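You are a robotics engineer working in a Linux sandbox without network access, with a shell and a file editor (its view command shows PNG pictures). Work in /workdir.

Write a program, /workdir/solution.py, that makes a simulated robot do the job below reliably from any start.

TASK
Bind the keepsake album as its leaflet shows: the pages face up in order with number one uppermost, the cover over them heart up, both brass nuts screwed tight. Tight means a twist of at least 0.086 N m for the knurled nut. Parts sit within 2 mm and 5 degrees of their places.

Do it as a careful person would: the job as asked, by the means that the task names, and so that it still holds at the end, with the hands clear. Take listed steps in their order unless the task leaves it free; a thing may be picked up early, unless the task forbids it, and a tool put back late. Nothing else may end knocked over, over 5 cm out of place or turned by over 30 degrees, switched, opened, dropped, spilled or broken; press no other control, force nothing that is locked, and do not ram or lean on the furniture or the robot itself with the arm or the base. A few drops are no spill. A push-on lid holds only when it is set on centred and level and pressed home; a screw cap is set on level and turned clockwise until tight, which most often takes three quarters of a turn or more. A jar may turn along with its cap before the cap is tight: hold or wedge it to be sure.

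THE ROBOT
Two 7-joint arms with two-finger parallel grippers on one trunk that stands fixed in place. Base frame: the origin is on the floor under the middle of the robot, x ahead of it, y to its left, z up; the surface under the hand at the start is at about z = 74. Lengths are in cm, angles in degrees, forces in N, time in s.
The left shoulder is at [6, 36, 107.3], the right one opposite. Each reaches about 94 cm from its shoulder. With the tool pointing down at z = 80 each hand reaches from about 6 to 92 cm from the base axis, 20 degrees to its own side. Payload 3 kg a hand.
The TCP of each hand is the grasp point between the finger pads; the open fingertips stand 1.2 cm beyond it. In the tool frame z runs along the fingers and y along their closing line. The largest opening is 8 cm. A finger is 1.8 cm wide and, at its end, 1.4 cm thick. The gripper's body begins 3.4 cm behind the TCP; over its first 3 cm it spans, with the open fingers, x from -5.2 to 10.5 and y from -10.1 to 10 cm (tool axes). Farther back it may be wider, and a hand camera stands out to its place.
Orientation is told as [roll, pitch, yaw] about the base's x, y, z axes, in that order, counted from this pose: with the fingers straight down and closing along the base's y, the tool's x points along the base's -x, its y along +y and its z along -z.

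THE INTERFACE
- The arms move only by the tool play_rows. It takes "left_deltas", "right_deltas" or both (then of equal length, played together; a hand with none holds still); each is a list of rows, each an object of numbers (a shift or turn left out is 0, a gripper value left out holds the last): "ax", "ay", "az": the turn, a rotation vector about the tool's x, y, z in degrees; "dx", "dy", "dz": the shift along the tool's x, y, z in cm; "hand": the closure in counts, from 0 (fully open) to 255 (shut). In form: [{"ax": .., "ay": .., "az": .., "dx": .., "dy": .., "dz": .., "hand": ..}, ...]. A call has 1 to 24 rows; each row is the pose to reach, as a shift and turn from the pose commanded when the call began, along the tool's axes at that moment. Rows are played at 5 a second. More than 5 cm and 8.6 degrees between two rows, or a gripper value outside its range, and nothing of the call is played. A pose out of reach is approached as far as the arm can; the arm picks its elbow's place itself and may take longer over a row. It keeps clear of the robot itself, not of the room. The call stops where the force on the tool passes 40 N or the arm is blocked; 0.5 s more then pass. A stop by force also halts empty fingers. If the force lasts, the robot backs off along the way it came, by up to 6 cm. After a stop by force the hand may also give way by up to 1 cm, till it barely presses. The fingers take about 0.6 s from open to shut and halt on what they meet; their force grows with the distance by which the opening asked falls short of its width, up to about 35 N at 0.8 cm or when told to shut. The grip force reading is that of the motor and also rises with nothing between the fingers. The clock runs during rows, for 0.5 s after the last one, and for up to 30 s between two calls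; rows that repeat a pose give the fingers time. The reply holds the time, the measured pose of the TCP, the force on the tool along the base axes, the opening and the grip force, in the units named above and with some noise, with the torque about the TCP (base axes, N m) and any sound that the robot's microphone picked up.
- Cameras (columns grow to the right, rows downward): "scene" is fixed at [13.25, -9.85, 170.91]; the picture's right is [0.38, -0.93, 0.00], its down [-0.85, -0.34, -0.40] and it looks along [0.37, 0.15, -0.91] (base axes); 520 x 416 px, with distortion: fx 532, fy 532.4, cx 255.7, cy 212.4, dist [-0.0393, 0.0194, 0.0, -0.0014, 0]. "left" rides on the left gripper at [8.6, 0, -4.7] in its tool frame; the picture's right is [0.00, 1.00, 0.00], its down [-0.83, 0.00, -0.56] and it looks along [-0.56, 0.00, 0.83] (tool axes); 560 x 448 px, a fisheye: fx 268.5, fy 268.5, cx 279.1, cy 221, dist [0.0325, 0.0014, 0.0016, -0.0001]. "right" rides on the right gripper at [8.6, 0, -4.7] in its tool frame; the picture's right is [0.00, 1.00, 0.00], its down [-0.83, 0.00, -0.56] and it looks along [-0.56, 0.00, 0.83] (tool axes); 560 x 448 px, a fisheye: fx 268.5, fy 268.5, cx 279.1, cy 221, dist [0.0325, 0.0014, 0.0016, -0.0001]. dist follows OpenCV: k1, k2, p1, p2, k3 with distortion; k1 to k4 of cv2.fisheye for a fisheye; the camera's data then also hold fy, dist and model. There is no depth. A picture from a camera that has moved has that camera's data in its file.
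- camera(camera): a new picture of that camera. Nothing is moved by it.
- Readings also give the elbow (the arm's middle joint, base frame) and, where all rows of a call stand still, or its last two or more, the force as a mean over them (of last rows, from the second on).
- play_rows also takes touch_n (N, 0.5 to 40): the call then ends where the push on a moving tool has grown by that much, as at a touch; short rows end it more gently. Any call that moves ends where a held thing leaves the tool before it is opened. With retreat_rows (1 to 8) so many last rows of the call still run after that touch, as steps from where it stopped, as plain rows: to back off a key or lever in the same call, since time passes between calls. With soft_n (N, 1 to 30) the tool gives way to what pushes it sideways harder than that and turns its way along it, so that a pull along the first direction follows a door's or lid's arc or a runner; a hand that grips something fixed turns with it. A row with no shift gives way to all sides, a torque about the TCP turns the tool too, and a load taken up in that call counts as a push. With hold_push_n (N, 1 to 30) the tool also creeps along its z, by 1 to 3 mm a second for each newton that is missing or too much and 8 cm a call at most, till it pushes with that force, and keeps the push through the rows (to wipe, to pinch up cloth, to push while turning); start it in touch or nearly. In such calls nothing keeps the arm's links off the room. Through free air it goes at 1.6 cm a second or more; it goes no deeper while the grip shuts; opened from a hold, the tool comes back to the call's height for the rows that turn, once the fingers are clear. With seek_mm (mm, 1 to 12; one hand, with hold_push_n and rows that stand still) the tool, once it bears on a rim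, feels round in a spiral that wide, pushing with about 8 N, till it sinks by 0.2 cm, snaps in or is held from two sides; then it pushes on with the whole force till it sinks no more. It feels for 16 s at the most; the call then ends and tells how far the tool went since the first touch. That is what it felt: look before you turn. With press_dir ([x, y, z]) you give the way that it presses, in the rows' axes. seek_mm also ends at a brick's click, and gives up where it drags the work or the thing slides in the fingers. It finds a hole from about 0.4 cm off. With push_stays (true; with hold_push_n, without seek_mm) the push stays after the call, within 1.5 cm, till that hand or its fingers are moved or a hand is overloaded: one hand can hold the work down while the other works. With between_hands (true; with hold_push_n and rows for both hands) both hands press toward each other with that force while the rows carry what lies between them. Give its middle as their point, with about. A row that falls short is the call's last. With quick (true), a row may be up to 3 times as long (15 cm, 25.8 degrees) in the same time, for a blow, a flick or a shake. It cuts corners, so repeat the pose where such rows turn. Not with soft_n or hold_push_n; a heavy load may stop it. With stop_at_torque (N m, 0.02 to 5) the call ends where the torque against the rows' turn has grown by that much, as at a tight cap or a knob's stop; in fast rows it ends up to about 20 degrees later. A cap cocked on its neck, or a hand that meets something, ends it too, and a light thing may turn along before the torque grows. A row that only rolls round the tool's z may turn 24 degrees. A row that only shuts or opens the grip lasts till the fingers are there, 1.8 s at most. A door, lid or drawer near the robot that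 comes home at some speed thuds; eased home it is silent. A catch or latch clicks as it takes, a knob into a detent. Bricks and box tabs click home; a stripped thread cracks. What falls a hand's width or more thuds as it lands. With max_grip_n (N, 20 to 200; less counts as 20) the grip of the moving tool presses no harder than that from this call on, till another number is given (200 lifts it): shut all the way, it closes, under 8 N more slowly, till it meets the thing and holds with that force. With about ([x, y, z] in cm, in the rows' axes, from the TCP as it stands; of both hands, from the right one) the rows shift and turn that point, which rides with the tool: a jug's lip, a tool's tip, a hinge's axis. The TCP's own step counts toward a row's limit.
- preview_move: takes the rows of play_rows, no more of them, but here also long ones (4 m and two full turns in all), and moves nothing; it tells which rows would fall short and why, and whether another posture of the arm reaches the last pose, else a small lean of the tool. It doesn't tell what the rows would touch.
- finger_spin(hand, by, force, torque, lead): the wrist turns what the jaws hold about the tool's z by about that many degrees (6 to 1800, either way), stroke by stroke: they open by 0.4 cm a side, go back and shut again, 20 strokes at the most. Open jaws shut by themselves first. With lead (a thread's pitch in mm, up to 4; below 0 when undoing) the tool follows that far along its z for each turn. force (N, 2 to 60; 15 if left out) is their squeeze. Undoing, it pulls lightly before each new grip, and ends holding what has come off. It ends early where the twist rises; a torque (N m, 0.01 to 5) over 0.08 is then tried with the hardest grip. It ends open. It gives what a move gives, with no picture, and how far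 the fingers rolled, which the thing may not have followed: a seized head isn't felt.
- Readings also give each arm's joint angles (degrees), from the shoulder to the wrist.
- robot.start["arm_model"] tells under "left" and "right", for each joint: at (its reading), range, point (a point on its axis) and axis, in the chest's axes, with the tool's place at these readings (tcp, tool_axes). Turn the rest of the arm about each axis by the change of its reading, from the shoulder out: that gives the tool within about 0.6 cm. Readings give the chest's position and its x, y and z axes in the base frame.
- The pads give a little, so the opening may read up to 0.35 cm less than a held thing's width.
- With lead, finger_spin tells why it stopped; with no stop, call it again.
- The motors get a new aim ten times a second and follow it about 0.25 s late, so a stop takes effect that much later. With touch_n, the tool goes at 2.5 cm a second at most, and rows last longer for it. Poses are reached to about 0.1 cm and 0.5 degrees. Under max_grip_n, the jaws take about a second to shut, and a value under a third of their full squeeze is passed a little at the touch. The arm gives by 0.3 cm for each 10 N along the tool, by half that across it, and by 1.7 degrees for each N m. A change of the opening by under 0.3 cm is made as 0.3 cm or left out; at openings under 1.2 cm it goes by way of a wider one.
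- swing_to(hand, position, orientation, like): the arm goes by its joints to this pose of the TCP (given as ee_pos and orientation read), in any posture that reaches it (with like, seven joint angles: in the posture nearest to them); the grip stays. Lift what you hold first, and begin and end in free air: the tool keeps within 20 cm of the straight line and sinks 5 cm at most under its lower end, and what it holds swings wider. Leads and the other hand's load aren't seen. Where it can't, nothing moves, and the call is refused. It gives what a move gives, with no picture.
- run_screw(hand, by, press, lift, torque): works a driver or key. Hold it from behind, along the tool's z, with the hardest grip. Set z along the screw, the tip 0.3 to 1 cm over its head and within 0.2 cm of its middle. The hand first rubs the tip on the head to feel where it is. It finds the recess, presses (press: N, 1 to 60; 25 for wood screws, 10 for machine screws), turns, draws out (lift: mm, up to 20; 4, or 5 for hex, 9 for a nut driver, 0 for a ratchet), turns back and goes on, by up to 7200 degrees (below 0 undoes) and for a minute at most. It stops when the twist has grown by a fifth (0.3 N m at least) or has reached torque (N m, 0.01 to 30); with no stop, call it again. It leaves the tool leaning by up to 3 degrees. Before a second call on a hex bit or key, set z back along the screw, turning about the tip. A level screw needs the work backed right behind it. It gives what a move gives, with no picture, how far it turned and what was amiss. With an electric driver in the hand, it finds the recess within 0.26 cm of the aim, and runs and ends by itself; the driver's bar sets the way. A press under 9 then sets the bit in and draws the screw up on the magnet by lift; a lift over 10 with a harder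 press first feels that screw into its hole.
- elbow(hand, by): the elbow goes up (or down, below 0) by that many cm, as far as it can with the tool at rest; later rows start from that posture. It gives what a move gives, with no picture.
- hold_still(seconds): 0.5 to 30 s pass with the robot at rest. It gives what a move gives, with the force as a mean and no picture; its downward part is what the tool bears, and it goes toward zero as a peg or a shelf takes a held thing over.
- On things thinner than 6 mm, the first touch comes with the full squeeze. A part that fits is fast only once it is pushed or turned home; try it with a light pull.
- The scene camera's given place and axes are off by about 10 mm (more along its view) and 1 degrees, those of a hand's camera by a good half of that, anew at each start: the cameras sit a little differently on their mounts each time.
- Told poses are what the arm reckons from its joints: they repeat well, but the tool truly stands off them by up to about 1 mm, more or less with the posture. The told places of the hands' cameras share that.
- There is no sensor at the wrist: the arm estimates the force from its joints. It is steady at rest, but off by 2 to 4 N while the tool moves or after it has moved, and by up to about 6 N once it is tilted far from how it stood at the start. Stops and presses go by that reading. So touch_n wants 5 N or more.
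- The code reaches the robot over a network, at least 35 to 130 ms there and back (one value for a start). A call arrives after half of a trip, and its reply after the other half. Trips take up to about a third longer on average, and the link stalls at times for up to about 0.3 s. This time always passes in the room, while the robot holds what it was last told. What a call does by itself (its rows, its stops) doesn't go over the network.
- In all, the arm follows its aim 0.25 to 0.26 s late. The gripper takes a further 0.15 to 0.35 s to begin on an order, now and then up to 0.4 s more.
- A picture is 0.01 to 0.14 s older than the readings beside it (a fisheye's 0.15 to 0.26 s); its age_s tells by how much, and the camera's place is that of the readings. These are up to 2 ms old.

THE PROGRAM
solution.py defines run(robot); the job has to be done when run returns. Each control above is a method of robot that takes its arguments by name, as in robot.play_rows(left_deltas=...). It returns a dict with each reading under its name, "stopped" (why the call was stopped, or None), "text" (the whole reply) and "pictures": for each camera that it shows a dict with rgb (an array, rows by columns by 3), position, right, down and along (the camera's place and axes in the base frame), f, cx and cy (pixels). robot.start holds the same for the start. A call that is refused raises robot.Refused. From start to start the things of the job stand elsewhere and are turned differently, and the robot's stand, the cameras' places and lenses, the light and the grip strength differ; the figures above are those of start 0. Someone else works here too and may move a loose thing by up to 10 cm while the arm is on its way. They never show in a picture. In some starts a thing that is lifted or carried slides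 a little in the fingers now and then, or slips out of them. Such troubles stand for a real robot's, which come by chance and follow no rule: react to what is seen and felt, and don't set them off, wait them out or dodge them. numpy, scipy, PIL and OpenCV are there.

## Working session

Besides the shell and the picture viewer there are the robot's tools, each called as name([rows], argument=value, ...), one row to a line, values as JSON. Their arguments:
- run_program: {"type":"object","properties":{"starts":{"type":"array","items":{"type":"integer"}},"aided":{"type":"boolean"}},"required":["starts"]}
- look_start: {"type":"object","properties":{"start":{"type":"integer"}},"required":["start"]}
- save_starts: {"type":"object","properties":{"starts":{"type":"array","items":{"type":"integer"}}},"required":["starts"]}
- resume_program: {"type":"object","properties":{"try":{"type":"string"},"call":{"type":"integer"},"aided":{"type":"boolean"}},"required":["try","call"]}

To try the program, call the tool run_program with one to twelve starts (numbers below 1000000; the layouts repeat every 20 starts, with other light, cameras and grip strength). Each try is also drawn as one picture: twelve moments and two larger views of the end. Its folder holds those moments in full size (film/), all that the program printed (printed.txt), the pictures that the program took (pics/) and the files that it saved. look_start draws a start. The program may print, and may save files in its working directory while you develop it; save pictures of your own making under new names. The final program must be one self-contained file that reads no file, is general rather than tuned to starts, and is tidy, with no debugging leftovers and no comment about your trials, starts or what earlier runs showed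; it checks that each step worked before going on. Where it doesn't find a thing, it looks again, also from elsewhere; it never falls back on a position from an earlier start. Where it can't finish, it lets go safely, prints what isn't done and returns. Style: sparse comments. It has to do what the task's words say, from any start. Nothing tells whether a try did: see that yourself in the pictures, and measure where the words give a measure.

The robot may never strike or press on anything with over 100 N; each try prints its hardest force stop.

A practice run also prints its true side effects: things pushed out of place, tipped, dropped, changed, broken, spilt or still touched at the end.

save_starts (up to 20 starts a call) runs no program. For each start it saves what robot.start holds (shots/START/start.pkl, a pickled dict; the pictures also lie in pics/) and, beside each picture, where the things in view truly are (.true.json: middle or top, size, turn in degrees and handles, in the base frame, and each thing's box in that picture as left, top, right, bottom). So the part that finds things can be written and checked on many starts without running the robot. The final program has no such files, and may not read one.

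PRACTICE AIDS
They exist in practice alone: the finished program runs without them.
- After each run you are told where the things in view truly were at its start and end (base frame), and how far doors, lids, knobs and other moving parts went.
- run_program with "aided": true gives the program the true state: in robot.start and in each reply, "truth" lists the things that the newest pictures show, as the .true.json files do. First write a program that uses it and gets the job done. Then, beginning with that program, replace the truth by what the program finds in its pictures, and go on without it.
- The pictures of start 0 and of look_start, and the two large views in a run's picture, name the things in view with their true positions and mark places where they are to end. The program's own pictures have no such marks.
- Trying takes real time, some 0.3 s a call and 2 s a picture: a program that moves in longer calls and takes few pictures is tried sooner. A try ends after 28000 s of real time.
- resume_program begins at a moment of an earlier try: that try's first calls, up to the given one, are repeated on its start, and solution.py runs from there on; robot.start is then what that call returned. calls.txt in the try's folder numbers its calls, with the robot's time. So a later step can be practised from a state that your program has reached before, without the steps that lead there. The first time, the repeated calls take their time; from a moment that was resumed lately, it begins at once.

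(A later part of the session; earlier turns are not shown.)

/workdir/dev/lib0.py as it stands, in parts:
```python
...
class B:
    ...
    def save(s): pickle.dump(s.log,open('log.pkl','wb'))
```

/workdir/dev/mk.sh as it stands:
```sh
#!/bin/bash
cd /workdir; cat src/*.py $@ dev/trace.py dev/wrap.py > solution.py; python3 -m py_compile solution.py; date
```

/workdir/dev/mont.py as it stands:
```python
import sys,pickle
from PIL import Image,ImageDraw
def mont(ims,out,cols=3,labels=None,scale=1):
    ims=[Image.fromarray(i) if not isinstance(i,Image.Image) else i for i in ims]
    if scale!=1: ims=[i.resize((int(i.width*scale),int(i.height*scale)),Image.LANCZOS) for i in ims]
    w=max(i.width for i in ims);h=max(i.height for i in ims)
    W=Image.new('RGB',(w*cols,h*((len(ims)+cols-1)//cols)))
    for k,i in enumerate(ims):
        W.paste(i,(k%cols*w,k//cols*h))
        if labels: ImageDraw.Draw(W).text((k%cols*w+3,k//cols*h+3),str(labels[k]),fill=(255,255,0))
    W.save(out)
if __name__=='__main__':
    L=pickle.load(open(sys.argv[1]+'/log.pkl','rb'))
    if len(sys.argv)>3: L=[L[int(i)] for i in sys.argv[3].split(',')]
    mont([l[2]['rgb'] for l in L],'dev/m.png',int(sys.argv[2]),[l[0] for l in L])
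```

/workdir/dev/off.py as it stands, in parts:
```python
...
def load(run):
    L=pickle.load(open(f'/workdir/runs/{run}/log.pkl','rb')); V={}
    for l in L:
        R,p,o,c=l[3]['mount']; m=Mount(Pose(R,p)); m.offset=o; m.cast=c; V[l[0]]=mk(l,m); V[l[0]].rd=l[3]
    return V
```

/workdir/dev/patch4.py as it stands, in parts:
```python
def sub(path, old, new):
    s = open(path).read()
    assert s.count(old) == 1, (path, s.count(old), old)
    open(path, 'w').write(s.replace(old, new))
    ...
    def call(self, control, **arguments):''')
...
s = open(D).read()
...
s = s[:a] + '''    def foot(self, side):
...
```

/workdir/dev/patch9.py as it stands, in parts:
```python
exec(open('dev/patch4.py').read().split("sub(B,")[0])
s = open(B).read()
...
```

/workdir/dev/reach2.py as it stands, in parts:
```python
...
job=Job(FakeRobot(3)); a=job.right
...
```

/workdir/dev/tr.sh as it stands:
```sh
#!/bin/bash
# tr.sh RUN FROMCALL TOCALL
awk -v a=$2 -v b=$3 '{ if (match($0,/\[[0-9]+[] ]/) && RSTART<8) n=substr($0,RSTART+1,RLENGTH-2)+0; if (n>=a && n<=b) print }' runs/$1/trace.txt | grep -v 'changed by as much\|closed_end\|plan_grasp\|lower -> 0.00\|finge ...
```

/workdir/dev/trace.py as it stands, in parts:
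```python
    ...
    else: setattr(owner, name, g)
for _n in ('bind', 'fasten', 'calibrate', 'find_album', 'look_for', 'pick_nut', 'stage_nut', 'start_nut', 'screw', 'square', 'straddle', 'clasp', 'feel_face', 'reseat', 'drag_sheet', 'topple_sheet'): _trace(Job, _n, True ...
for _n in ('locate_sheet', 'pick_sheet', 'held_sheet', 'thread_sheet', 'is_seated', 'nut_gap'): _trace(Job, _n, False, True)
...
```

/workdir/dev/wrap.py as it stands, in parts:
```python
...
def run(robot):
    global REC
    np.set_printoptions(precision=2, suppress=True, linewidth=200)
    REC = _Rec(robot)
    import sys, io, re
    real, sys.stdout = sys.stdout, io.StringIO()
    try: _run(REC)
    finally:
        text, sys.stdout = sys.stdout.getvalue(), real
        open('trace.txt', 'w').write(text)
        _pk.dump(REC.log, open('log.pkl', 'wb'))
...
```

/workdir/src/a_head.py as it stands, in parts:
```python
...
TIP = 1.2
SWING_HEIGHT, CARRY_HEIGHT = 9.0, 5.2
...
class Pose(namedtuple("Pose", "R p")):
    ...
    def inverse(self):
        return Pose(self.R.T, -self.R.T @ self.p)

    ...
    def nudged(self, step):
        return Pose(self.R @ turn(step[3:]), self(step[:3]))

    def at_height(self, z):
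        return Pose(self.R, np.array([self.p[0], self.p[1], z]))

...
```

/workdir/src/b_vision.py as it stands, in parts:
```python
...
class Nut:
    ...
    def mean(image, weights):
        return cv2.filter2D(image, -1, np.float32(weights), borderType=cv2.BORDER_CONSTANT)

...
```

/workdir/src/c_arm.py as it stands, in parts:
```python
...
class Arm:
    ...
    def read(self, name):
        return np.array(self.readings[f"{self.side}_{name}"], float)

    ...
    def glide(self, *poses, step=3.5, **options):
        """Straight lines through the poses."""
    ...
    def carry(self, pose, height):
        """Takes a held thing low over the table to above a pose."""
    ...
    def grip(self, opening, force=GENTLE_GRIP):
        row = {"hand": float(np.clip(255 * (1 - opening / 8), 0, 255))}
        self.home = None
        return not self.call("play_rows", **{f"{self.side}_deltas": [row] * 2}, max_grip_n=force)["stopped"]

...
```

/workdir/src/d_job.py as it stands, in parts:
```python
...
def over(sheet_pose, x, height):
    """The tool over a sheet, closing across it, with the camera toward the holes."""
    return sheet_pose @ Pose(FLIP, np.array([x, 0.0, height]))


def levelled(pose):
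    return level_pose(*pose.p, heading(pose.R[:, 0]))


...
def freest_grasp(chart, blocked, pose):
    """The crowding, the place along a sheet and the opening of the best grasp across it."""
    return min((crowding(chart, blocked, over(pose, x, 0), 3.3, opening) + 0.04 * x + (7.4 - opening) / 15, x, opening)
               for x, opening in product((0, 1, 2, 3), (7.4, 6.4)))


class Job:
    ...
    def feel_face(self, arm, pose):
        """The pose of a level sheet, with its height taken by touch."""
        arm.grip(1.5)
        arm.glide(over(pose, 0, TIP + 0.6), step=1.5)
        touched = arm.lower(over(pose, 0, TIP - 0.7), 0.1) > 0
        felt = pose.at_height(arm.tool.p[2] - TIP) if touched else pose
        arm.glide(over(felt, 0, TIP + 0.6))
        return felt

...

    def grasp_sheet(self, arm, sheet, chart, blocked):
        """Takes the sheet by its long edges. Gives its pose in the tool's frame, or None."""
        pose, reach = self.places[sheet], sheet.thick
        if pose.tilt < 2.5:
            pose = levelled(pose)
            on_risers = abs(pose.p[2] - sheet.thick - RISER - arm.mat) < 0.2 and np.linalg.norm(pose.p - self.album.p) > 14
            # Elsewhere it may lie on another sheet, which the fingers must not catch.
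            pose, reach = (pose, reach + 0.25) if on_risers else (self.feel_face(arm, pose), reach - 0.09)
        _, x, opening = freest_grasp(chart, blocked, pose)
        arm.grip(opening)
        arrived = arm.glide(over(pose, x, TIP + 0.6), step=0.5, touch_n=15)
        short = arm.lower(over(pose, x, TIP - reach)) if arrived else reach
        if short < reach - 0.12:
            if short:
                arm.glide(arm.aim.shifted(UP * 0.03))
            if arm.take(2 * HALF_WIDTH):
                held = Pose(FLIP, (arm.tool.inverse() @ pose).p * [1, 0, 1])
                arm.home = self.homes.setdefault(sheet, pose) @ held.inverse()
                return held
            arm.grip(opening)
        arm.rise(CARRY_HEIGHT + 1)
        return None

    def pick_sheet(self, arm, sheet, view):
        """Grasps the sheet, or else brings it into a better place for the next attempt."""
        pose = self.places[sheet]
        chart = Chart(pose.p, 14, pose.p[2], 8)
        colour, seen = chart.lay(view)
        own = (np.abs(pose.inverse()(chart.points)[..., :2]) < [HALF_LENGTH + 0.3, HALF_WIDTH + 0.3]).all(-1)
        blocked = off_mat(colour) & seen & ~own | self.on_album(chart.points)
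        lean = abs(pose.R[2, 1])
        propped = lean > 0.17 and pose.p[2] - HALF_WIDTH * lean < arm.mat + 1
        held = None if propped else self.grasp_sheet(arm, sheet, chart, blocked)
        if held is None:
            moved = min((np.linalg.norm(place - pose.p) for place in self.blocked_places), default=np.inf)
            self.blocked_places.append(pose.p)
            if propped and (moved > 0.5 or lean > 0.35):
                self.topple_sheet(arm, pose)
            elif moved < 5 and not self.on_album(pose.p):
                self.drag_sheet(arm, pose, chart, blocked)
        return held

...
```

```bash
cd /workdir && cat > /tmp/v.py <<'E'
exec(open('dev/off.py').read())
V=load('022_start274'); ks=[k for k in sorted(V) if k>50]; print(ks)
from PIL import Image
ks=[ks[0],ks[1],ks[-2],ks[-1]]
ims=[np.uint8(255*(V[k].rgb/255)**0.8) for k in ks]
Image.fromarray(np.vstack([np.hstack(ims[:2]),np.hstack(ims[2:])])).save('/tmp/a.png')
E
python3 /tmp/v.py
```

```text
[58, 61, 70, 73, 86, 89, 98, 101, 114, 117, 130, 133, 146, 149, 162, 165, 178, 181, 194, 197, 210, 213]
```

View /tmp/a.png

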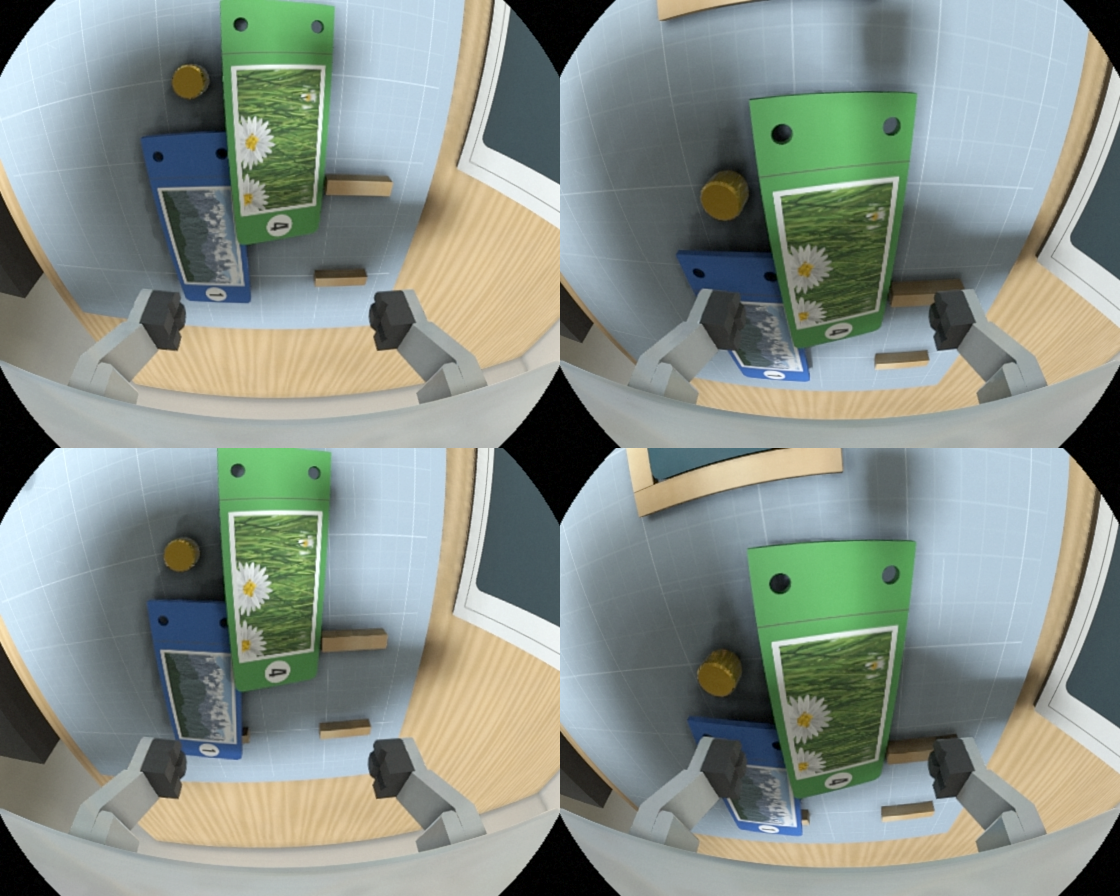

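```bash
cd /workdir && cat > /tmp/p.py <<'E'
exec(open('dev/patch4.py').read().split("sub(B,")[0])
sub(D,"for x, opening in product((0, 1, 2, 3), (7.4, 6.4)))","for x, opening in product(range(6), (7.4, 6.4)))")
sub(D,'''        arm.glide(over(felt, 0, TIP + 0.6))
''','''        arm.glide(over(felt, 0, TIP + 2.8), step=1.5)
''')
sub(D,'''    def grasp_sheet(self, arm, sheet, chart, blocked):
        """Takes the sheet by its long edges. Gives its pose in the tool's frame, or None."""
        pose, reach = self.places[sheet], sheet.thick
        if pose.tilt < 2.5:
''','''    def grasp_sheet(self, arm, sheet, propped, chart, blocked):
        """Takes the sheet by its long edges. Gives its pose in the tool's frame, or None."""
        pose, reach = self.places[sheet], sheet.thick
        if propped:
            # Only upright fingers get down to an edge that rests on the mat.
            pose = levelled(pose).at_height(arm.mat + sheet.thick)
        elif pose.tilt < 2.5:
''')
sub(D,'''        arrived = arm.glide(over(pose, x, TIP + 0.6), step=0.5, touch_n=15)
''','''        above = over(pose, x, TIP + 0.6)
        arrived = arm.glide(above.at_height(max(above.p[2], arm.aim.p[2])), above, step=0.5, touch_n=15)
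''')
sub(D,'''        held = None if propped else self.grasp_sheet(arm, sheet, chart, blocked)
        if held is None:
            moved = min((np.linalg.norm(place - pose.p) for place in self.blocked_places), default=np.inf)
''','''        hopeless = propped and (lean > 0.35 or freest_grasp(chart, blocked, levelled(pose))[0] > 0.45)
        held = None if hopeless else self.grasp_sheet(arm, sheet, propped, chart, blocked)
        if held is None:
            moved = min((np.linalg.norm(place - pose.p) for place in self.blocked_places), default=np.inf)
''')
E
python3 /tmp/p.py
cat > dev/chaos7.py <<'E'


# ---- dev chaos: lets go of each sheet once over the gaps between the rows of risers
import random as _rnd
_C = {'rng': None, 'done': []}
_thread0 = Job.thread_sheet
def _thread(job, arm, sheet, held):
    if _C['rng'] is None: _C['rng'] = _rnd.Random(float(arm.robot.start['pictures']['left']['rgb'].mean()) + SALT)
    r = _C['rng']
    if sheet in _C['done']:
        return _thread0(job, arm, sheet, held)
    _C['done'].append(sheet)
    here = job.album.inverse()(arm.aim.p); f = r.uniform(0.3, 0.85)
    x, y = here[0] + f * (np.clip(here[0], -15, 15) - here[0]), here[1] * (1 - f)
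    if abs(here[1]) < 4: y += r.choice((-2.5, 2.5))
    arm.carry(job.album.nudged([x, y, 3.6, 0, 0, 0]) @ held.inverse(), CARRY_HEIGHT)
    arm.grip(arm.opening + 1.4); arm.call('hold_still', seconds=0.5)
    print('  CHAOS drop at', round(x, 1), round(y, 1))
    return False
Job.thread_sheet = _thread
def _nofasten(s): s.tight = [1, -1]
Job.fasten = _nofasten
SALT = 0
E
sed -i "s/'topple_sheet'):/'topple_sheet', 'grasp_sheet'):/" dev/trace.py; dev/mk.sh dev/chaos7.py
```

```text
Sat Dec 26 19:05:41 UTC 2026
```

run_program(starts=[274,270,271,272,273,275,276,279,268,280], aided=true)

```text
start 274: the program ran to its end; ended at 843 s after 537 calls; force stops 6, the hardest at 40 N; side effects: none; picture: runs/023_start274/film.png
truly, at the start (base frame, cm): page four middle [57.7, -35.6, 76.1], turned -90.0 degrees; page three middle [47.7, 14.4, 76.1], turned -90.0 degrees; page two middle [57.7, 14.4, 76.1], turned -90.0 degrees; page one middle [47.7, -35.6, 76.1], turned -90.0 degrees; front cover middle [37.7, 14.4, 76.1], turned -90.0 degrees; knurled nut middle [37.4, -16.9, 75.5], turned 130.0 degrees; knurled nut middle [48.1, -25.8, 75.5], turned 137.0 degrees; keepsake album project board middle [46.2, -10.6, 74.9], turned -90.0 degrees; back cover with posts middle [50.2, -10.6, 76.3], turned -90.0 degrees; keepsake album leaflet middle [75.8, -10.3, 87.3], turned -92.0 degrees; cardboard base middle [56.5, 37.7, 74.5], turned 78.0 degrees
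truly, at the end (base frame, cm): page four middle [50.2, -10.6, 75.6], turned -90.0 degrees; page three middle [50.2, -10.6, 75.9], turned -90.0 degrees; page two middle [50.2, -10.6, 76.2], turned -90.0 degrees; page one middle [50.2, -10.6, 76.6], turned -90.0 degrees; front cover middle [50.2, -10.6, 76.9], turned -90.0 degrees; knurled nut middle [37.4, -16.9, 75.5], turned 130.0 degrees; knurled nut middle [48.0, -25.7, 75.5], turned 137.0 degrees
 [95] STOP  13 (right hand): the force on the tool passed its li
 [146] STOP  10 (right hand): the force on the tool passed its l
 [171] STOP  8 (right hand): the force on the tool passed its li
 [247] STOP  4 (right hand): the force on the tool passed its li

start 270: the program ran to its end; ended at 693 s after 566 calls; force stops 1, the hardest at 40 N; side effects: none; picture: runs/023_start270/film.png
truly, at the start (base frame, cm): page four middle [62.7, -25.6, 76.1], turned -90.0 degrees; page three middle [52.7, 24.4, 76.1], turned -90.0 degrees; page two middle [62.7, 24.4, 76.1], turned -90.0 degrees; page one middle [52.7, -25.6, 76.1], turned -90.0 degrees; front cover middle [42.7, 24.4, 76.1], turned -90.0 degrees; knurled nut middle [40.5, 3.2, 75.5], turned -115.0 degrees; knurled nut middle [38.5, -27.1, 75.5], turned -23.0 degrees; keepsake album project board middle [51.2, -0.6, 74.9], turned -90.0 degrees; back cover with posts middle [55.2, -0.6, 76.3], turned -90.0 degrees; keepsake album leaflet middle [82.8, -9.6, 87.3], turned -87.0 degrees; cardboard base middle [72.4, 47.9, 74.5], turned 72.0 degrees
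truly, at the end (base frame, cm): page four middle [62.7, -25.7, 76.1], turned -90.0 degrees; page three middle [52.7, 24.4, 76.1], turned -90.0 degrees; page two middle [62.7, 24.4, 76.1], turned -90.0 degrees; page one middle [52.7, -25.6, 76.1], turned -90.0 degrees; front cover middle [42.7, 24.4, 76.1], turned -90.0 degrees; knurled nut middle [40.5, 3.2, 75.5], turned -116.0 degrees; knurled nut middle [38.5, -27.1, 75.5], turned -23.0 degrees
 [66] STOP  1 (right hand): the force on the tool passed its lim
Stopped: page four could not be put on the posts face up. Not do

start 271: the program ran to its end; ended at 729 s after 471 calls; force stops 0; side effects: none; picture: runs/023_start271/film.png
truly, at the start (base frame, cm): page four middle [62.7, -30.6, 76.1], turned -90.0 degrees; page three middle [52.7, 19.4, 76.1], turned -90.0 degrees; page two middle [62.7, 19.4, 76.1], turned -90.0 degrees; page one middle [52.7, -30.6, 76.1], turned -90.0 degrees; front cover middle [42.7, 19.4, 76.1], turned -90.0 degrees; knurled nut middle [30.9, 3.0, 74.6], turned 43.0 degrees; knurled nut middle [35.7, -5.3, 75.5], turned -157.0 degrees; back cover with posts middle [55.2, -5.6, 76.3], turned -90.0 degrees; keepsake album project board middle [51.2, -5.6, 74.9], turned -90.0 degrees; keepsake album leaflet middle [82.7, -12.2, 87.3], turned -86.0 degrees; cardboard base middle [70.8, 43.8, 74.5], turned 84.0 degrees
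truly, at the end (base frame, cm): page four middle [55.2, -5.6, 75.6], turned -90.0 degrees; page three middle [55.2, -5.6, 75.9], turned -90.0 degrees; page two middle [55.2, -5.6, 76.2], turned -90.0 degrees; page one middle [55.2, -5.6, 76.6], turned -90.0 degrees; front cover middle [55.2, -5.6, 76.9], turned -90.0 degrees; knurled nut middle [30.9, 3.0, 74.6], turned 43.0 degrees; knurled nut middle [35.7, -5.3, 75.5], turned -157.0 degrees

start 272: the program ran to its end; ended at 583 s after 422 calls; force stops 2, the hardest at 40 N; side effects: none; picture: runs/023_start272/film.png
truly, at the start (base frame, cm): page four middle [57.7, -25.6, 76.1], turned -90.0 degrees; page three middle [47.7, 24.4, 76.1], turned -90.0 degrees; page two middle [57.7, 24.4, 76.1], turned -90.0 degrees; page one middle [47.7, -25.6, 76.1], turned -90.0 degrees; front cover middle [37.7, 24.4, 76.1], turned -90.0 degrees; knurled nut middle [41.1, -1.6, 75.5], turned 141.0 degrees; knurled nut middle [64.4, -26.4, 74.6], turned -88.0 degrees; keepsake album leaflet middle [77.6, -3.3, 87.3], turned -92.0 degrees; back cover with posts middle [50.2, -0.6, 76.3], turned -90.0 degrees; keepsake album project board middle [46.2, -0.6, 74.9], turned -90.0 degrees
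truly, at the end (base frame, cm): page four middle [50.2, -0.6, 75.6], turned -90.0 degrees; page three middle [50.2, -0.7, 75.9], turned -90.0 degrees; page two middle [50.2, -0.7, 76.2], turned -90.0 degrees; page one middle [50.2, -0.6, 76.6], turned -90.0 degrees; front cover middle [50.2, -0.7, 76.9], turned -90.0 degrees; knurled nut middle [41.1, -1.6, 75.5], turned 141.0 degrees; knurled nut middle [64.4, -26.4, 74.6], turned -88.0 degrees
 [65] STOP  1 (right hand): the force on the tool passed its lim
 [66] STOP  1 (right hand): the force on the tool passed its lim

start 273: the program ran to its end; ended at 469 s after 349 calls; force stops 0; side effects: none; picture: runs/023_start273/film.png
truly, at the start (base frame, cm): page four middle [57.7, -25.6, 76.1], turned -90.0 degrees; page three middle [47.7, 24.4, 76.1], turned -90.0 degrees; page two middle [57.7, 24.4, 76.1], turned -90.0 degrees; page one middle [47.7, -25.6, 76.1], turned -90.0 degrees; front cover middle [37.7, 24.4, 76.1], turned -90.0 degrees; knurled nut middle [41.1, -17.5, 75.5], turned 84.0 degrees; knurled nut middle [61.7, -10.6, 75.5], turned 18.0 degrees; keepsake album leaflet middle [77.8, -5.1, 87.3], turned -90.0 degrees; cardboard base middle [74.1, 47.3, 74.5], turned 74.0 degrees; back cover with posts middle [50.2, -0.6, 76.3], turned -90.0 degrees; keepsake album project board middle [46.2, -0.6, 74.9], turned -90.0 degrees
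truly, at the end (base frame, cm): page four middle [50.3, -0.6, 75.6], turned -90.0 degrees; page three middle [50.3, -0.7, 75.9], turned -90.0 degrees; page two middle [50.3, -0.7, 76.2], turned -90.0 degrees; page one middle [50.2, -0.7, 76.6], turned -90.0 degrees; front cover middle [50.3, -0.6, 76.9], turned -90.0 degrees; knurled nut middle [41.1, -17.5, 75.5], turned 84.0 degrees; knurled nut middle [61.7, -10.6, 75.5], turned 18.0 degrees

start 275: the program ran to its end; ended at 646 s after 402 calls; force stops 0; side effects: none; picture: runs/023_start275/film.png
truly, at the start (base frame, cm): page four middle [57.7, -20.6, 76.1], turned -90.0 degrees; page three middle [47.7, 29.4, 76.1], turned -90.0 degrees; page two middle [57.7, 29.4, 76.1], turned -90.0 degrees; page one middle [47.7, -20.6, 76.1], turned -90.0 degrees; front cover middle [37.7, 29.4, 76.1], turned -90.0 degrees; knurled nut middle [56.5, -5.0, 75.5], turned 73.0 degrees; knurled nut middle [33.5, 2.8, 75.5], turned -105.0 degrees; keepsake album leaflet middle [77.0, -1.2, 87.3], turned -91.0 degrees; cardboard base middle [55.7, 53.6, 74.5], turned 82.0 degrees; back cover with posts middle [50.2, 4.4, 76.3], turned -90.0 degrees; keepsake album project board middle [46.2, 4.4, 74.9], turned -90.0 degrees
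truly, at the end (base frame, cm): page four middle [43.7, 5.1, 75.6], turned -82.0 degrees; page three middle [43.2, 26.5, 75.1], turned -77.0 degrees; page two middle [48.1, 30.8, 76.1], turned -82.0 degrees; page one middle [44.9, -19.9, 76.1], turned -81.0 degrees; front cover middle [28.4, 28.3, 76.1], turned -83.0 degrees; knurled nut middle [51.2, -3.4, 75.5], turned 81.0 degrees; knurled nut middle [27.7, 1.3, 75.5], turned -97.0 degrees
Stopped: page three could not be put on the posts face up. Not d

start 276: the program ran to its end; ended at 461 s after 338 calls; force stops 0; side effects: none; picture: runs/023_start276/film.png
truly, at the start (base frame, cm): page four middle [57.7, -20.6, 76.1], turned -90.0 degrees; page three middle [47.7, 29.4, 76.1], turned -90.0 degrees; page two middle [57.7, 29.4, 76.1], turned -90.0 degrees; page one middle [47.7, -20.6, 76.1], turned -90.0 degrees; front cover middle [37.7, 29.4, 76.1], turned -90.0 degrees; knurled nut middle [47.6, -30.7, 75.5], turned -1.0 degrees; knurled nut middle [35.6, -4.1, 75.5], turned 103.0 degrees; back cover with posts middle [50.2, 4.4, 76.3], turned -90.0 degrees; keepsake album project board middle [46.2, 4.4, 74.9], turned -90.0 degrees; keepsake album leaflet middle [77.3, -3.7, 87.3], turned -94.0 degrees; cardboard base middle [71.1, 52.8, 74.5], turned 82.0 degrees
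truly, at the end (base frame, cm): page four middle [50.2, 4.5, 75.6], turned -90.0 degrees; page three middle [50.2, 4.5, 75.9], turned -90.0 degrees; page two middle [50.2, 4.5, 76.2], turned -90.0 degrees; page one middle [50.2, 4.5, 76.6], turned -90.0 degrees; front cover middle [50.2, 4.5, 76.9], turned -90.0 degrees; knurled nut middle [47.6, -30.7, 75.5], turned -1.0 degrees; knurled nut middle [35.6, -4.1, 75.5], turned 103.0 degrees

start 279: the program ran to its end; ended at 292 s after 201 calls; force stops 2, the hardest at 40 N; side effects: none; picture: runs/023_start279/film.png
truly, at the start (base frame, cm): page four middle [57.7, -20.6, 76.1], turned -90.0 degrees; page three middle [47.7, 29.4, 76.1], turned -90.0 degrees; page two middle [57.7, 29.4, 76.1], turned -90.0 degrees; page one middle [47.7, -20.6, 76.1], turned -90.0 degrees; front cover middle [37.7, 29.4, 76.1], turned -90.0 degrees; knurled nut middle [33.6, -22.5, 75.5], turned -170.0 degrees; knurled nut middle [48.8, -6.4, 75.5], turned 174.0 degrees; keepsake album leaflet middle [78.2, 2.3, 87.3], turned -92.0 degrees; back cover with posts middle [50.2, 4.4, 76.3], turned -90.0 degrees; keepsake album project board middle [46.2, 4.4, 74.9], turned -90.0 degrees
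truly, at the end (base frame, cm): page four middle [53.3, -13.3, 76.3], turned -95.0 degrees; page three middle [47.7, 29.4, 76.1], turned -90.0 degrees; page two middle [57.7, 29.4, 76.1], turned -90.0 degrees; page one middle [45.6, -19.1, 75.9], turned -133.0 degrees; front cover middle [37.7, 29.4, 76.1], turned -90.0 degrees; knurled nut middle [33.6, -22.5, 75.5], turned -170.0 degrees; knurled nut middle [48.8, -6.4, 75.5], turned 173.0 degrees
 [65] STOP  1 (right hand): the force on the tool passed its lim
 [84] STOP  1 (right hand): the force on the tool passed its lim
Stopped: page four could not be put on the posts face up. Not do

start 268: the program ran to its end; ended at 507 s after 391 calls; force stops 0; side effects: none; picture: runs/023_start268/film.png
truly, at the start (base frame, cm): page four middle [57.7, -20.6, 76.1], turned -90.0 degrees; page three middle [47.7, 29.4, 76.1], turned -90.0 degrees; page two middle [57.7, 29.4, 76.1], turned -90.0 degrees; page one middle [47.7, -20.6, 76.1], turned -90.0 degrees; front cover middle [37.7, 29.4, 76.1], turned -90.0 degrees; knurled nut middle [42.5, -5.8, 75.5], turned 26.0 degrees; knurled nut middle [33.5, -1.8, 75.5], turned -172.0 degrees; keepsake album leaflet middle [76.5, 1.8, 87.3], turned -86.0 degrees; back cover with posts middle [50.2, 4.4, 76.3], turned -90.0 degrees; cardboard base middle [66.0, 53.6, 74.5], turned 82.0 degrees; keepsake album project board middle [46.2, 4.4, 74.9], turned -90.0 degrees
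truly, at the end (base frame, cm): page four middle [49.7, 4.3, 75.6], turned -91.0 degrees; page three middle [49.7, 4.4, 75.9], turned -91.0 degrees; page two middle [49.7, 4.4, 76.2], turned -91.0 degrees; page one middle [49.7, 4.4, 76.6], turned -91.0 degrees; front cover middle [49.7, 4.4, 76.9], turned -91.0 degrees; knurled nut middle [41.9, -5.8, 75.5], turned 25.0 degrees; knurled nut middle [33.0, -1.8, 75.5], turned -173.0 degrees

start 280: the program ran to its end; ended at 435 s after 346 calls; force stops 0; side effects: none; picture: runs/023_start280/film.png
truly, at the start (base frame, cm): page four middle [62.7, -30.6, 76.1], turned -90.0 degrees; page three middle [52.7, 19.4, 76.1], turned -90.0 degrees; page two middle [62.7, 19.4, 76.1], turned -90.0 degrees; page one middle [52.7, -30.6, 76.1], turned -90.0 degrees; front cover middle [42.7, 19.4, 76.1], turned -90.0 degrees; knurled nut middle [35.0, -0.5, 75.5], turned -69.0 degrees; knurled nut middle [44.8, -3.4, 75.5], turned -28.0 degrees; keepsake album project board middle [51.2, -5.6, 74.9], turned -90.0 degrees; back cover with posts middle [55.2, -5.6, 76.3], turned -90.0 degrees; cardboard base middle [71.0, 42.4, 74.5], turned 90.0 degrees; keepsake album leaflet middle [82.7, -8.1, 87.3], turned -94.0 degrees
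truly, at the end (base frame, cm): page four middle [55.2, -5.6, 75.6], turned -90.0 degrees; page three middle [55.2, -5.6, 75.9], turned -90.0 degrees; page two middle [55.2, -5.6, 76.2], turned -90.0 degrees; page one middle [55.2, -5.5, 76.6], turned -90.0 degrees; front cover middle [55.2, -5.5, 76.9], turned -90.0 degrees; knurled nut middle [35.0, -0.5, 75.5], turned -69.0 degrees; knurled nut middle [44.8, -3.4, 75.5], turned -28.0 degrees
```

```bash
cd /workdir && show(){ grep 'CHAOS\|pick_sheet\|thread_sheet\|> topple\|> drag\|> grasp\|passed its\|left the tool\|locate_sheet -> None\|> reseat\|> find_alb\|> clasp\|lower -> [1-9]' runs/$1/trace.txt | sed 's/  */ /g; s/d nut.*//; s/posts\[.*//; s/<[^>]*>//; s/_sheet//; s/play_rows stopped in//; s/the force on the tool passed its limit at.*/FORCE/; s/ C A\]//; s/ t[0-9]*\]/]/' | cut -c1-100; }; for s in 270 275 279; do echo $s; show 023_start$s | tail -n +3 | head -36; done; echo 274; show 023_start274 | tail -n +3 | head -42
```

```text
270
 [46] > grasp [right page four False
 [50] pick ->  four[62.7, -25.6, 76.1] y-90.0 t2
 CHAOS drop at -17.1 -1.6
 [54] thread -> False four[56.9, -17.6, 76.0] y-90.0 t19
 [61] > grasp [right page four True
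 [65] STOP  row 1 (right hand): the held thing left the tool; the commanded pose is now the measured
 [66] STOP  row 1 (right hand): FORCE
 [67] > topple [right ]
 [72] pick -> None four[58.0, -17.6, 75.8] y-92.0 t14
 [79] > grasp [right page four True
 [83] pick ->  four[58.0, -17.5, 75.8] y-93.0 t14
 [89] thread -> False four[55.4, -3.3, 79.4] y-91.0 t14
 [101] > grasp [right page four False
 [105] pick ->  four[62.6, -25.7, 76.1] y-91.0 t2
 [135] thread -> False four[55.3, -3.4, 78.8] y-91.0 t1
 [147] > grasp [right page four False
 [151] pick ->  four[62.8, -25.7, 76.2] y-91.0 t2
 [181] thread -> False four[55.4, -3.4, 78.7] y-91.0 t1
 [193] > grasp [right page four False
 [197] pick ->  four[62.8, -25.8, 76.1] y-91.0 t2
 [235] thread -> False four[55.4, -3.3, 78.7] y-91.0 t1
 [247] > grasp [right page four False
 [251] pick ->  four[62.8, -25.8, 76.1] y-91.0 t1
 [289] thread -> False four[55.4, -3.4, 78.7] y-90.0 t1
 [301] > grasp [right page four False
 [305] pick ->  four[62.8, -25.7, 76.1] y-90.0 t1
 [343] thread -> False four[55.3, -3.4, 78.8] y-91.0 t1
 [355] > grasp [right page four False
 [359] pick ->  four[62.8, -25.8, 76.1] y-90.0 t2
 [397] thread -> False four[55.3, -3.4, 78.7] y-91.0 t1
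 [409] > grasp [right page four False
 [413] pick ->  four[62.8, -25.8, 76.1] y-91.0 t1
 [451] thread -> False four[55.3, -3.4, 78.7] y-91.0 t1
 [463] > grasp [right page four False
 [467] pick ->  four[62.8, -25.8, 76.2] y-91.0 t2
 [505] thread -> False four[55.4, -3.5, 78.7] y-91.0 t1
275
 [46] > grasp [right page four False
 [50] pick ->  four[57.7, -20.6, 76.1] y-90.0 t0
 CHAOS drop at -17.4 -1.8
 [54] thread -> False four[52.0, -13.1, 75.9] y-90.0 t18
 [61] > grasp [right page four True
 [65] pick ->  four[52.1, -13.1, 75.9] y-90.0 t17
 [71] thread -> False four[50.2, 1.8, 79.5] y-90.0 t17
 [83] > grasp [right page four False
 [87] pick ->  four[57.6, -20.6, 76.1] y-90.0 t1
 [99] thread -> True four[50.3, 4.4, 75.6] y-91.0 t0
 [132] > grasp [left page three False
 [136] pick ->  three[47.7, 29.4, 76.1] y-90.0 t1
 CHAOS drop at 20.9 -0.9
 [140] thread -> False three[51.3, 25.3, 75.7] y-90.0 t14
 [147] > topple [left ]
 [152] pick -> None three[52.6, 25.3, 75.1] y-90.0 t0
 [159] > grasp [left page three False
 [167] lower -> 1.17 
 [168] > drag [left 
 [175] lower -> 1.01 
 [177] pick -> None three[52.3, 25.6, 75.1] y-88.0 t0
 [184] > grasp [left page three False
 [192] lower -> 1.16 
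 [193] > drag [left 
 [200] lower -> 1.00 
 [202] pick -> None three[52.3, 25.6, 75.1] y-88.0 t0
 [209] > grasp [left page three False
 [217] lower -> 1.21 
 [218] > drag [left 
 [225] lower -> 1.03 
 [227] pick -> None three[52.3, 25.7, 75.1] y-87.0 t0
 [234] > grasp [left page three False
 [242] > drag [left 
 [249] lower -> 1.04 
 [251] pick -> None three[50.8, 25.8, 75.1] y-85.0 t0
 [258] > grasp [left page three False
279
 [46] > grasp [right page four False
 [50] pick ->  four[57.7, -20.6, 76.1] y-90.0 t0
 CHAOS drop at -17.3 -1.8
 [54] thread -> False four[51.9, -13.0, 75.9] y-90.0 t18
 [61] > grasp [right page four True
 [65] STOP  row 1 (right hand): FORCE
 [67] > topple [right ]
 [72] pick -> None four[53.0, -13.0, 76.0] y-91.0 t19
 [79] > grasp [right page four True
 [84] STOP  row 1 (right hand): FORCE
 [85] > topple [right ]
 [92] pick -> None four[52.4, -13.0, 76.1] y-88.0 t22
 [99] > topple [right ]
 [104] pick -> None four[52.9, -13.1, 76.1] y-90.0 t21
 [111] > topple [right ]
 [116] pick -> None four[53.0, -13.1, 76.1] y-92.0 t22
 [123] > topple [right ]
 [128] pick -> None four[53.1, -13.1, 76.1] y-92.0 t22
 [135] > topple [right ]
 [140] pick -> None four[53.1, -13.1, 76.1] y-93.0 t22
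 [147] > topple [right ]
 [152] pick -> None four[53.2, -13.2, 76.1] y-94.0 t22
 [159] > topple [right ]
 [164] pick -> None four[53.3, -13.2, 76.3] y-94.0 t26
 [171] > topple [right ]
 [176] pick -> None four[53.3, -13.2, 76.3] y-95.0 t26
 [183] > topple [right ]
 [188] pick -> None four[53.3, -13.3, 76.3] y-95.0 t26
 [195] > topple [right ]
 [200] pick -> None four[53.3, -13.3, 76.3] y-95.0 t26
274
 [46] > grasp [right page four False
 [50] pick ->  four[57.8, -35.6, 76.2] y-90.0 t2
 CHAOS drop at -19.3 -3.2
 [54] thread -> False four[53.4, -29.9, 75.6] y-90.0 t11
 [61] > grasp [right page four True
 [64] lower -> 1.25 
 [65] > topple [right ]
 [70] pick -> None four[52.8, -29.9, 75.1] y-91.0 t0
 [77] > grasp [right page four False
 [87] > drag [right 
 [94] lower -> 1.06 
 [95] STOP  row 13 (right hand): FORCE
 [96] pick -> None four[52.9, -29.6, 75.1] y-92.0 t0
 [103] > grasp [right page four False
 [111] lower -> 1.14 
 [112] > drag [right 
 [119] lower -> 1.04 
 [121] pick -> None four[53.0, -29.1, 75.1] y-93.0 t0
 [128] > grasp [right page four False
 [138] > drag [right 
 [145] lower -> 1.05 
 [146] STOP  row 10 (right hand): FORCE
 [147] pick -> None four[53.0, -28.8, 75.1] y-94.0 t0
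 [154] > grasp [right page four False
 [162] lower -> 1.13 
 [163] > drag [right 
 [170] lower -> 1.05 
 [171] STOP  row 8 (right hand): FORCE
 [172] pick -> None four[53.1, -28.7, 75.1] y-95.0 t0
 [179] > grasp [right page four False
 [187] lower -> 1.13 
 [188] > drag [right 
 [195] lower -> 1.06 
 [197] pick -> None four[53.2, -28.2, 75.1] y-96.0 t0
 [204] > grasp [right page four False
 [214] > drag [right 
 [221] lower -> 1.03 
 [223] pick -> None four[53.3, -28.1, 75.1] y-98.0 t0
 [230] > grasp [right page four False
 [238] lower -> 1.07 
 [239] > drag [right 
 [246] lower -> 1.03 
```

```bash
cd /workdir && sed -n '72,80p' runs/023_start279/calls.txt | cut -c1-260; dev/tr.sh 023_start270 100 150 170; cat dev/wrap.py | head -50
```

```text
72 96.6 s play_rows
73 98.1 s play_rows
74 99.2 s play_rows
75 100.3 s hold_still
76 100.3 s camera
77 101.5 s play_rows
78 102.6 s hold_still
79 102.6 s camera
80 103.7 s play_rows
 [101] locate_sheet -> V four[62.6, -25.7, 76.1] y-91.0 t0
 [101] is_seated -> False four[62.6, -25.7, 76.1] y-91.0 t0
 [101 t135] > grasp_sheet [right page four False C A]
 [105] grasp_sheet -> <[ 0.19 -0. 0.68] rf[0. 0. 0.]> four[62.6, -25.7, 76.1] y-91.0 t2
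 [105] pick_sheet -> <[ 0.19 -0. 0.68] rf[0. 0. 0.]> four[62.6, -25.7, 76.1] y-91.0 t2
 fit held_sheet Fit(<[55.34 -3.31 78.84] r[-1.3 -1.4 89.8]> 0.94)
 [111] held_sheet -> <[ 0.24 -0. 0.61] rf[-1.3 -0.3 -0.4]> four[55.3, -3.4, 78.7] y-90.0 t2
 fit measure_posts Fit(<[55.22 -0.58 75.16] r[-0. 0. 89.9]> 0.68)
 [111] measure_posts -> True 
 fit held_sheet Fit(<[55.39 -0.76 77.56] r[ 2.3 -5. 89.5]> 0.93)
 [115] held_sheet -> <[ 0.24 -0.01 0.59] rf[-2.4 4. -0.4]> four[55.4, -0.8, 77.4] y-90.0 t5
 fit held_sheet Fit(<[55.41 -3.39 78.82] r[-0.1 -0.2 89.6]> 0.95)
 [119] held_sheet -> <[ 0.23 -0. 0.6 ] rf[-2.4 4. -0.3]> four[55.4, -3.4, 78.7] y-90.0 t0
 fit measure_posts Fit(<[55.21 -0.6 75.18] r[-0. 0. 89.8]> 0.67)
 [119] measure_posts -> True 
 fit held_sheet Fit(<[55.45 -0.77 77.53] r[ 2.6 -5.1 89.4]> 0.92)
 [123] held_sheet -> <[ 0.23 -0. 0.59] rf[-3.4 8.4 -0.2]> four[55.5, -0.8, 77.4] y-90.0 t5
 fit held_sheet Fit(<[55.35 -3.38 78.77] r[-0.4 -0.2 89.4]> 0.89)
 [127] held_sheet -> <[ 0.22 -0.01 0.59] rf[-3.5 8.3 -0.2]> four[55.4, -3.4, 78.7] y-90.0 t0
 fit measure_posts Fit(<[55.18 -0.57 75.21] r[-0. 0. 89.6]> 0.72)
 [127] measure_posts -> True 
 fit held_sheet Fit(<[55.4 -0.71 77.52] r[ 2.6 -4.9 89.2]> 0.86)
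 [131] held_sheet -> <[ 0.22 -0.01 0.59] rf[-4.6 13. -0.1]> four[55.4, -0.8, 77.4] y-91.0 t5
 fit held_sheet Fit(<[55.34 -3.34 78.88] r[-0.4 -0.6 89.2]> 0.87)
 [135] held_sheet -> <[ 0.21 -0.01 0.59] rf[-4.6 12.9 -0.1]> four[55.3, -3.4, 78.8] y-91.0 t1
 [135] thread_sheet -> False four[55.3, -3.4, 78.8] y-91.0 t1
 [140] put_back -> None 
 [147] locate_sheet -> V four[62.7, -25.7, 76.1] y-91.0 t0
 [147] is_seated -> False four[62.7, -25.7, 76.1] y-91.0 t0
 [147 t190] > grasp_sheet [right page four False C A]


# ---- dev wrapper
import pickle as _pk, time as _tm
class _Rec:
    def __init__(s, r):
        s._r = r; s.start = r.start; s.Refused = r.Refused; s.log = []; s.last = dict(r.start); s.n = 0
    def __getattr__(s, name):
        f = getattr(s._r, name)
        def g(**k):
            s.n += 1
            try: o = f(**k)
            except s.Refused as e:
                print('  REFUSED', name, e); raise
            if name != 'preview_move':
                s.last.update({a: b for a, b in o.items() if a != 'pictures'})
                if o.get('stopped'): print('  [%d] STOP' % s.n, name, o['stopped'][:150])
                if 'out of reach' in o['text']: print('  [%d] SHORT' % s.n, [l for l in o['text'].split('\n') if 'out of reach' in l][0][:250])
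                if name == 'finger_spin': print('   ', [l for l in o['text'].split('\n') if l.startswith(('fingers', 'strokes', 'sound', 'heard'))])
                snd = [l for l in o['text'].split('\n') if any(w in l for w in ('thud', 'crack', 'click', 'sound'))]
                if snd: print('  [%d] SOUND' % s.n, snd)
            if name == 'camera':
                c = k['camera']; s.log.append((s.n, c, o['pictures'][c], dict(s.last)))
            return o
        return g
_run = run
def run(robot):
    global REC
    np.set_printoptions(precision=2, suppress=True, linewidth=200)
    REC = _Rec(robot)
    import sys, io, re
    real, sys.stdout = sys.stdout, io.StringIO()
    try: _run(REC)
    finally:
        text, sys.stdout = sys.stdout.getvalue(), real
        open('trace.txt', 'w').write(text)
        _pk.dump(REC.log, open('log.pkl', 'wb'))
        keys = 'REFUSED|SHORT|SOUND|passed its limit|blocked|screw -> False|Stopped|Error|could not|slip'
        for l in [l for l in text.split('\n') if re.search(keys, l) and 'stage_nut -> ' not in l][:4]: print(re.sub(' +', ' ', l).replace('play_rows stopped in row', '')[:64])
```

```bash
cd /workdir; ls; ls dev runs | head -120; wc -l src/*.py
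```

```text
__pycache__
dev
pics
runs
shots
solution.py
src
start0
dev:
alt_col.py
b_old.py
cam0.py
chaos.py
chaos2.py
chaos3.py
chaos4.py
chaos5.py
chaos6.py
chaos7.py
col.pkl
e1.py
e2.py
lay.py
leaf.png
lib0.py
m.png
m2.png
mk.sh
mont.py
o.png
off.py
patch4.py
patch5.py
patch6.py
patch7.py
patch8.py
patch9.py
reach.py
reach2.py
resume_head.py
scenes0.png
scenes1.png
solution_013.py
src_v1
src_v2
src_v3
src_v4
t_alb.py
t_bright.py
t_cal.py
t_col.py
t_col2.py
t_frame.py
t_gain.py
t_gain2.py
t_lean.py
t_lf.py
t_nut.py
t_posts.py
t_posts2.py
t_survey.py
t_sv.py
tr.sh
trace.py
wrap.py

runs:
002_start0
003_start2
004_start2
005_start11
005_start12
005_start17
005_start6
007_start1
008_start0
008_start8
009_start1
009_start11
009_start12
009_start14
009_start16
009_start17
009_start18
009_start2
009_start3
009_start4
009_start6
009_start7
010_start17
011_start17
012_start0
012_start10
012_start13
012_start15
012_start17
012_start19
012_start3
012_start4
012_start5
012_start6
012_start8
012_start9
013_start100
013_start101
013_start102
013_start103
013_start104
013_start105
013_start106
013_start107
013_start108
013_start109
013_start110
013_start111
014_start200
014_start201
014_start202
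014_start212
014_start213
014_start214
014_start215
014_start216
014_start218
014_start219
015_start220
015_start221
015_start222
   98 src/a_head.py
  509 src/b_vision.py
  182 src/c_arm.py
  758 src/d_job.py
 1547 total
```

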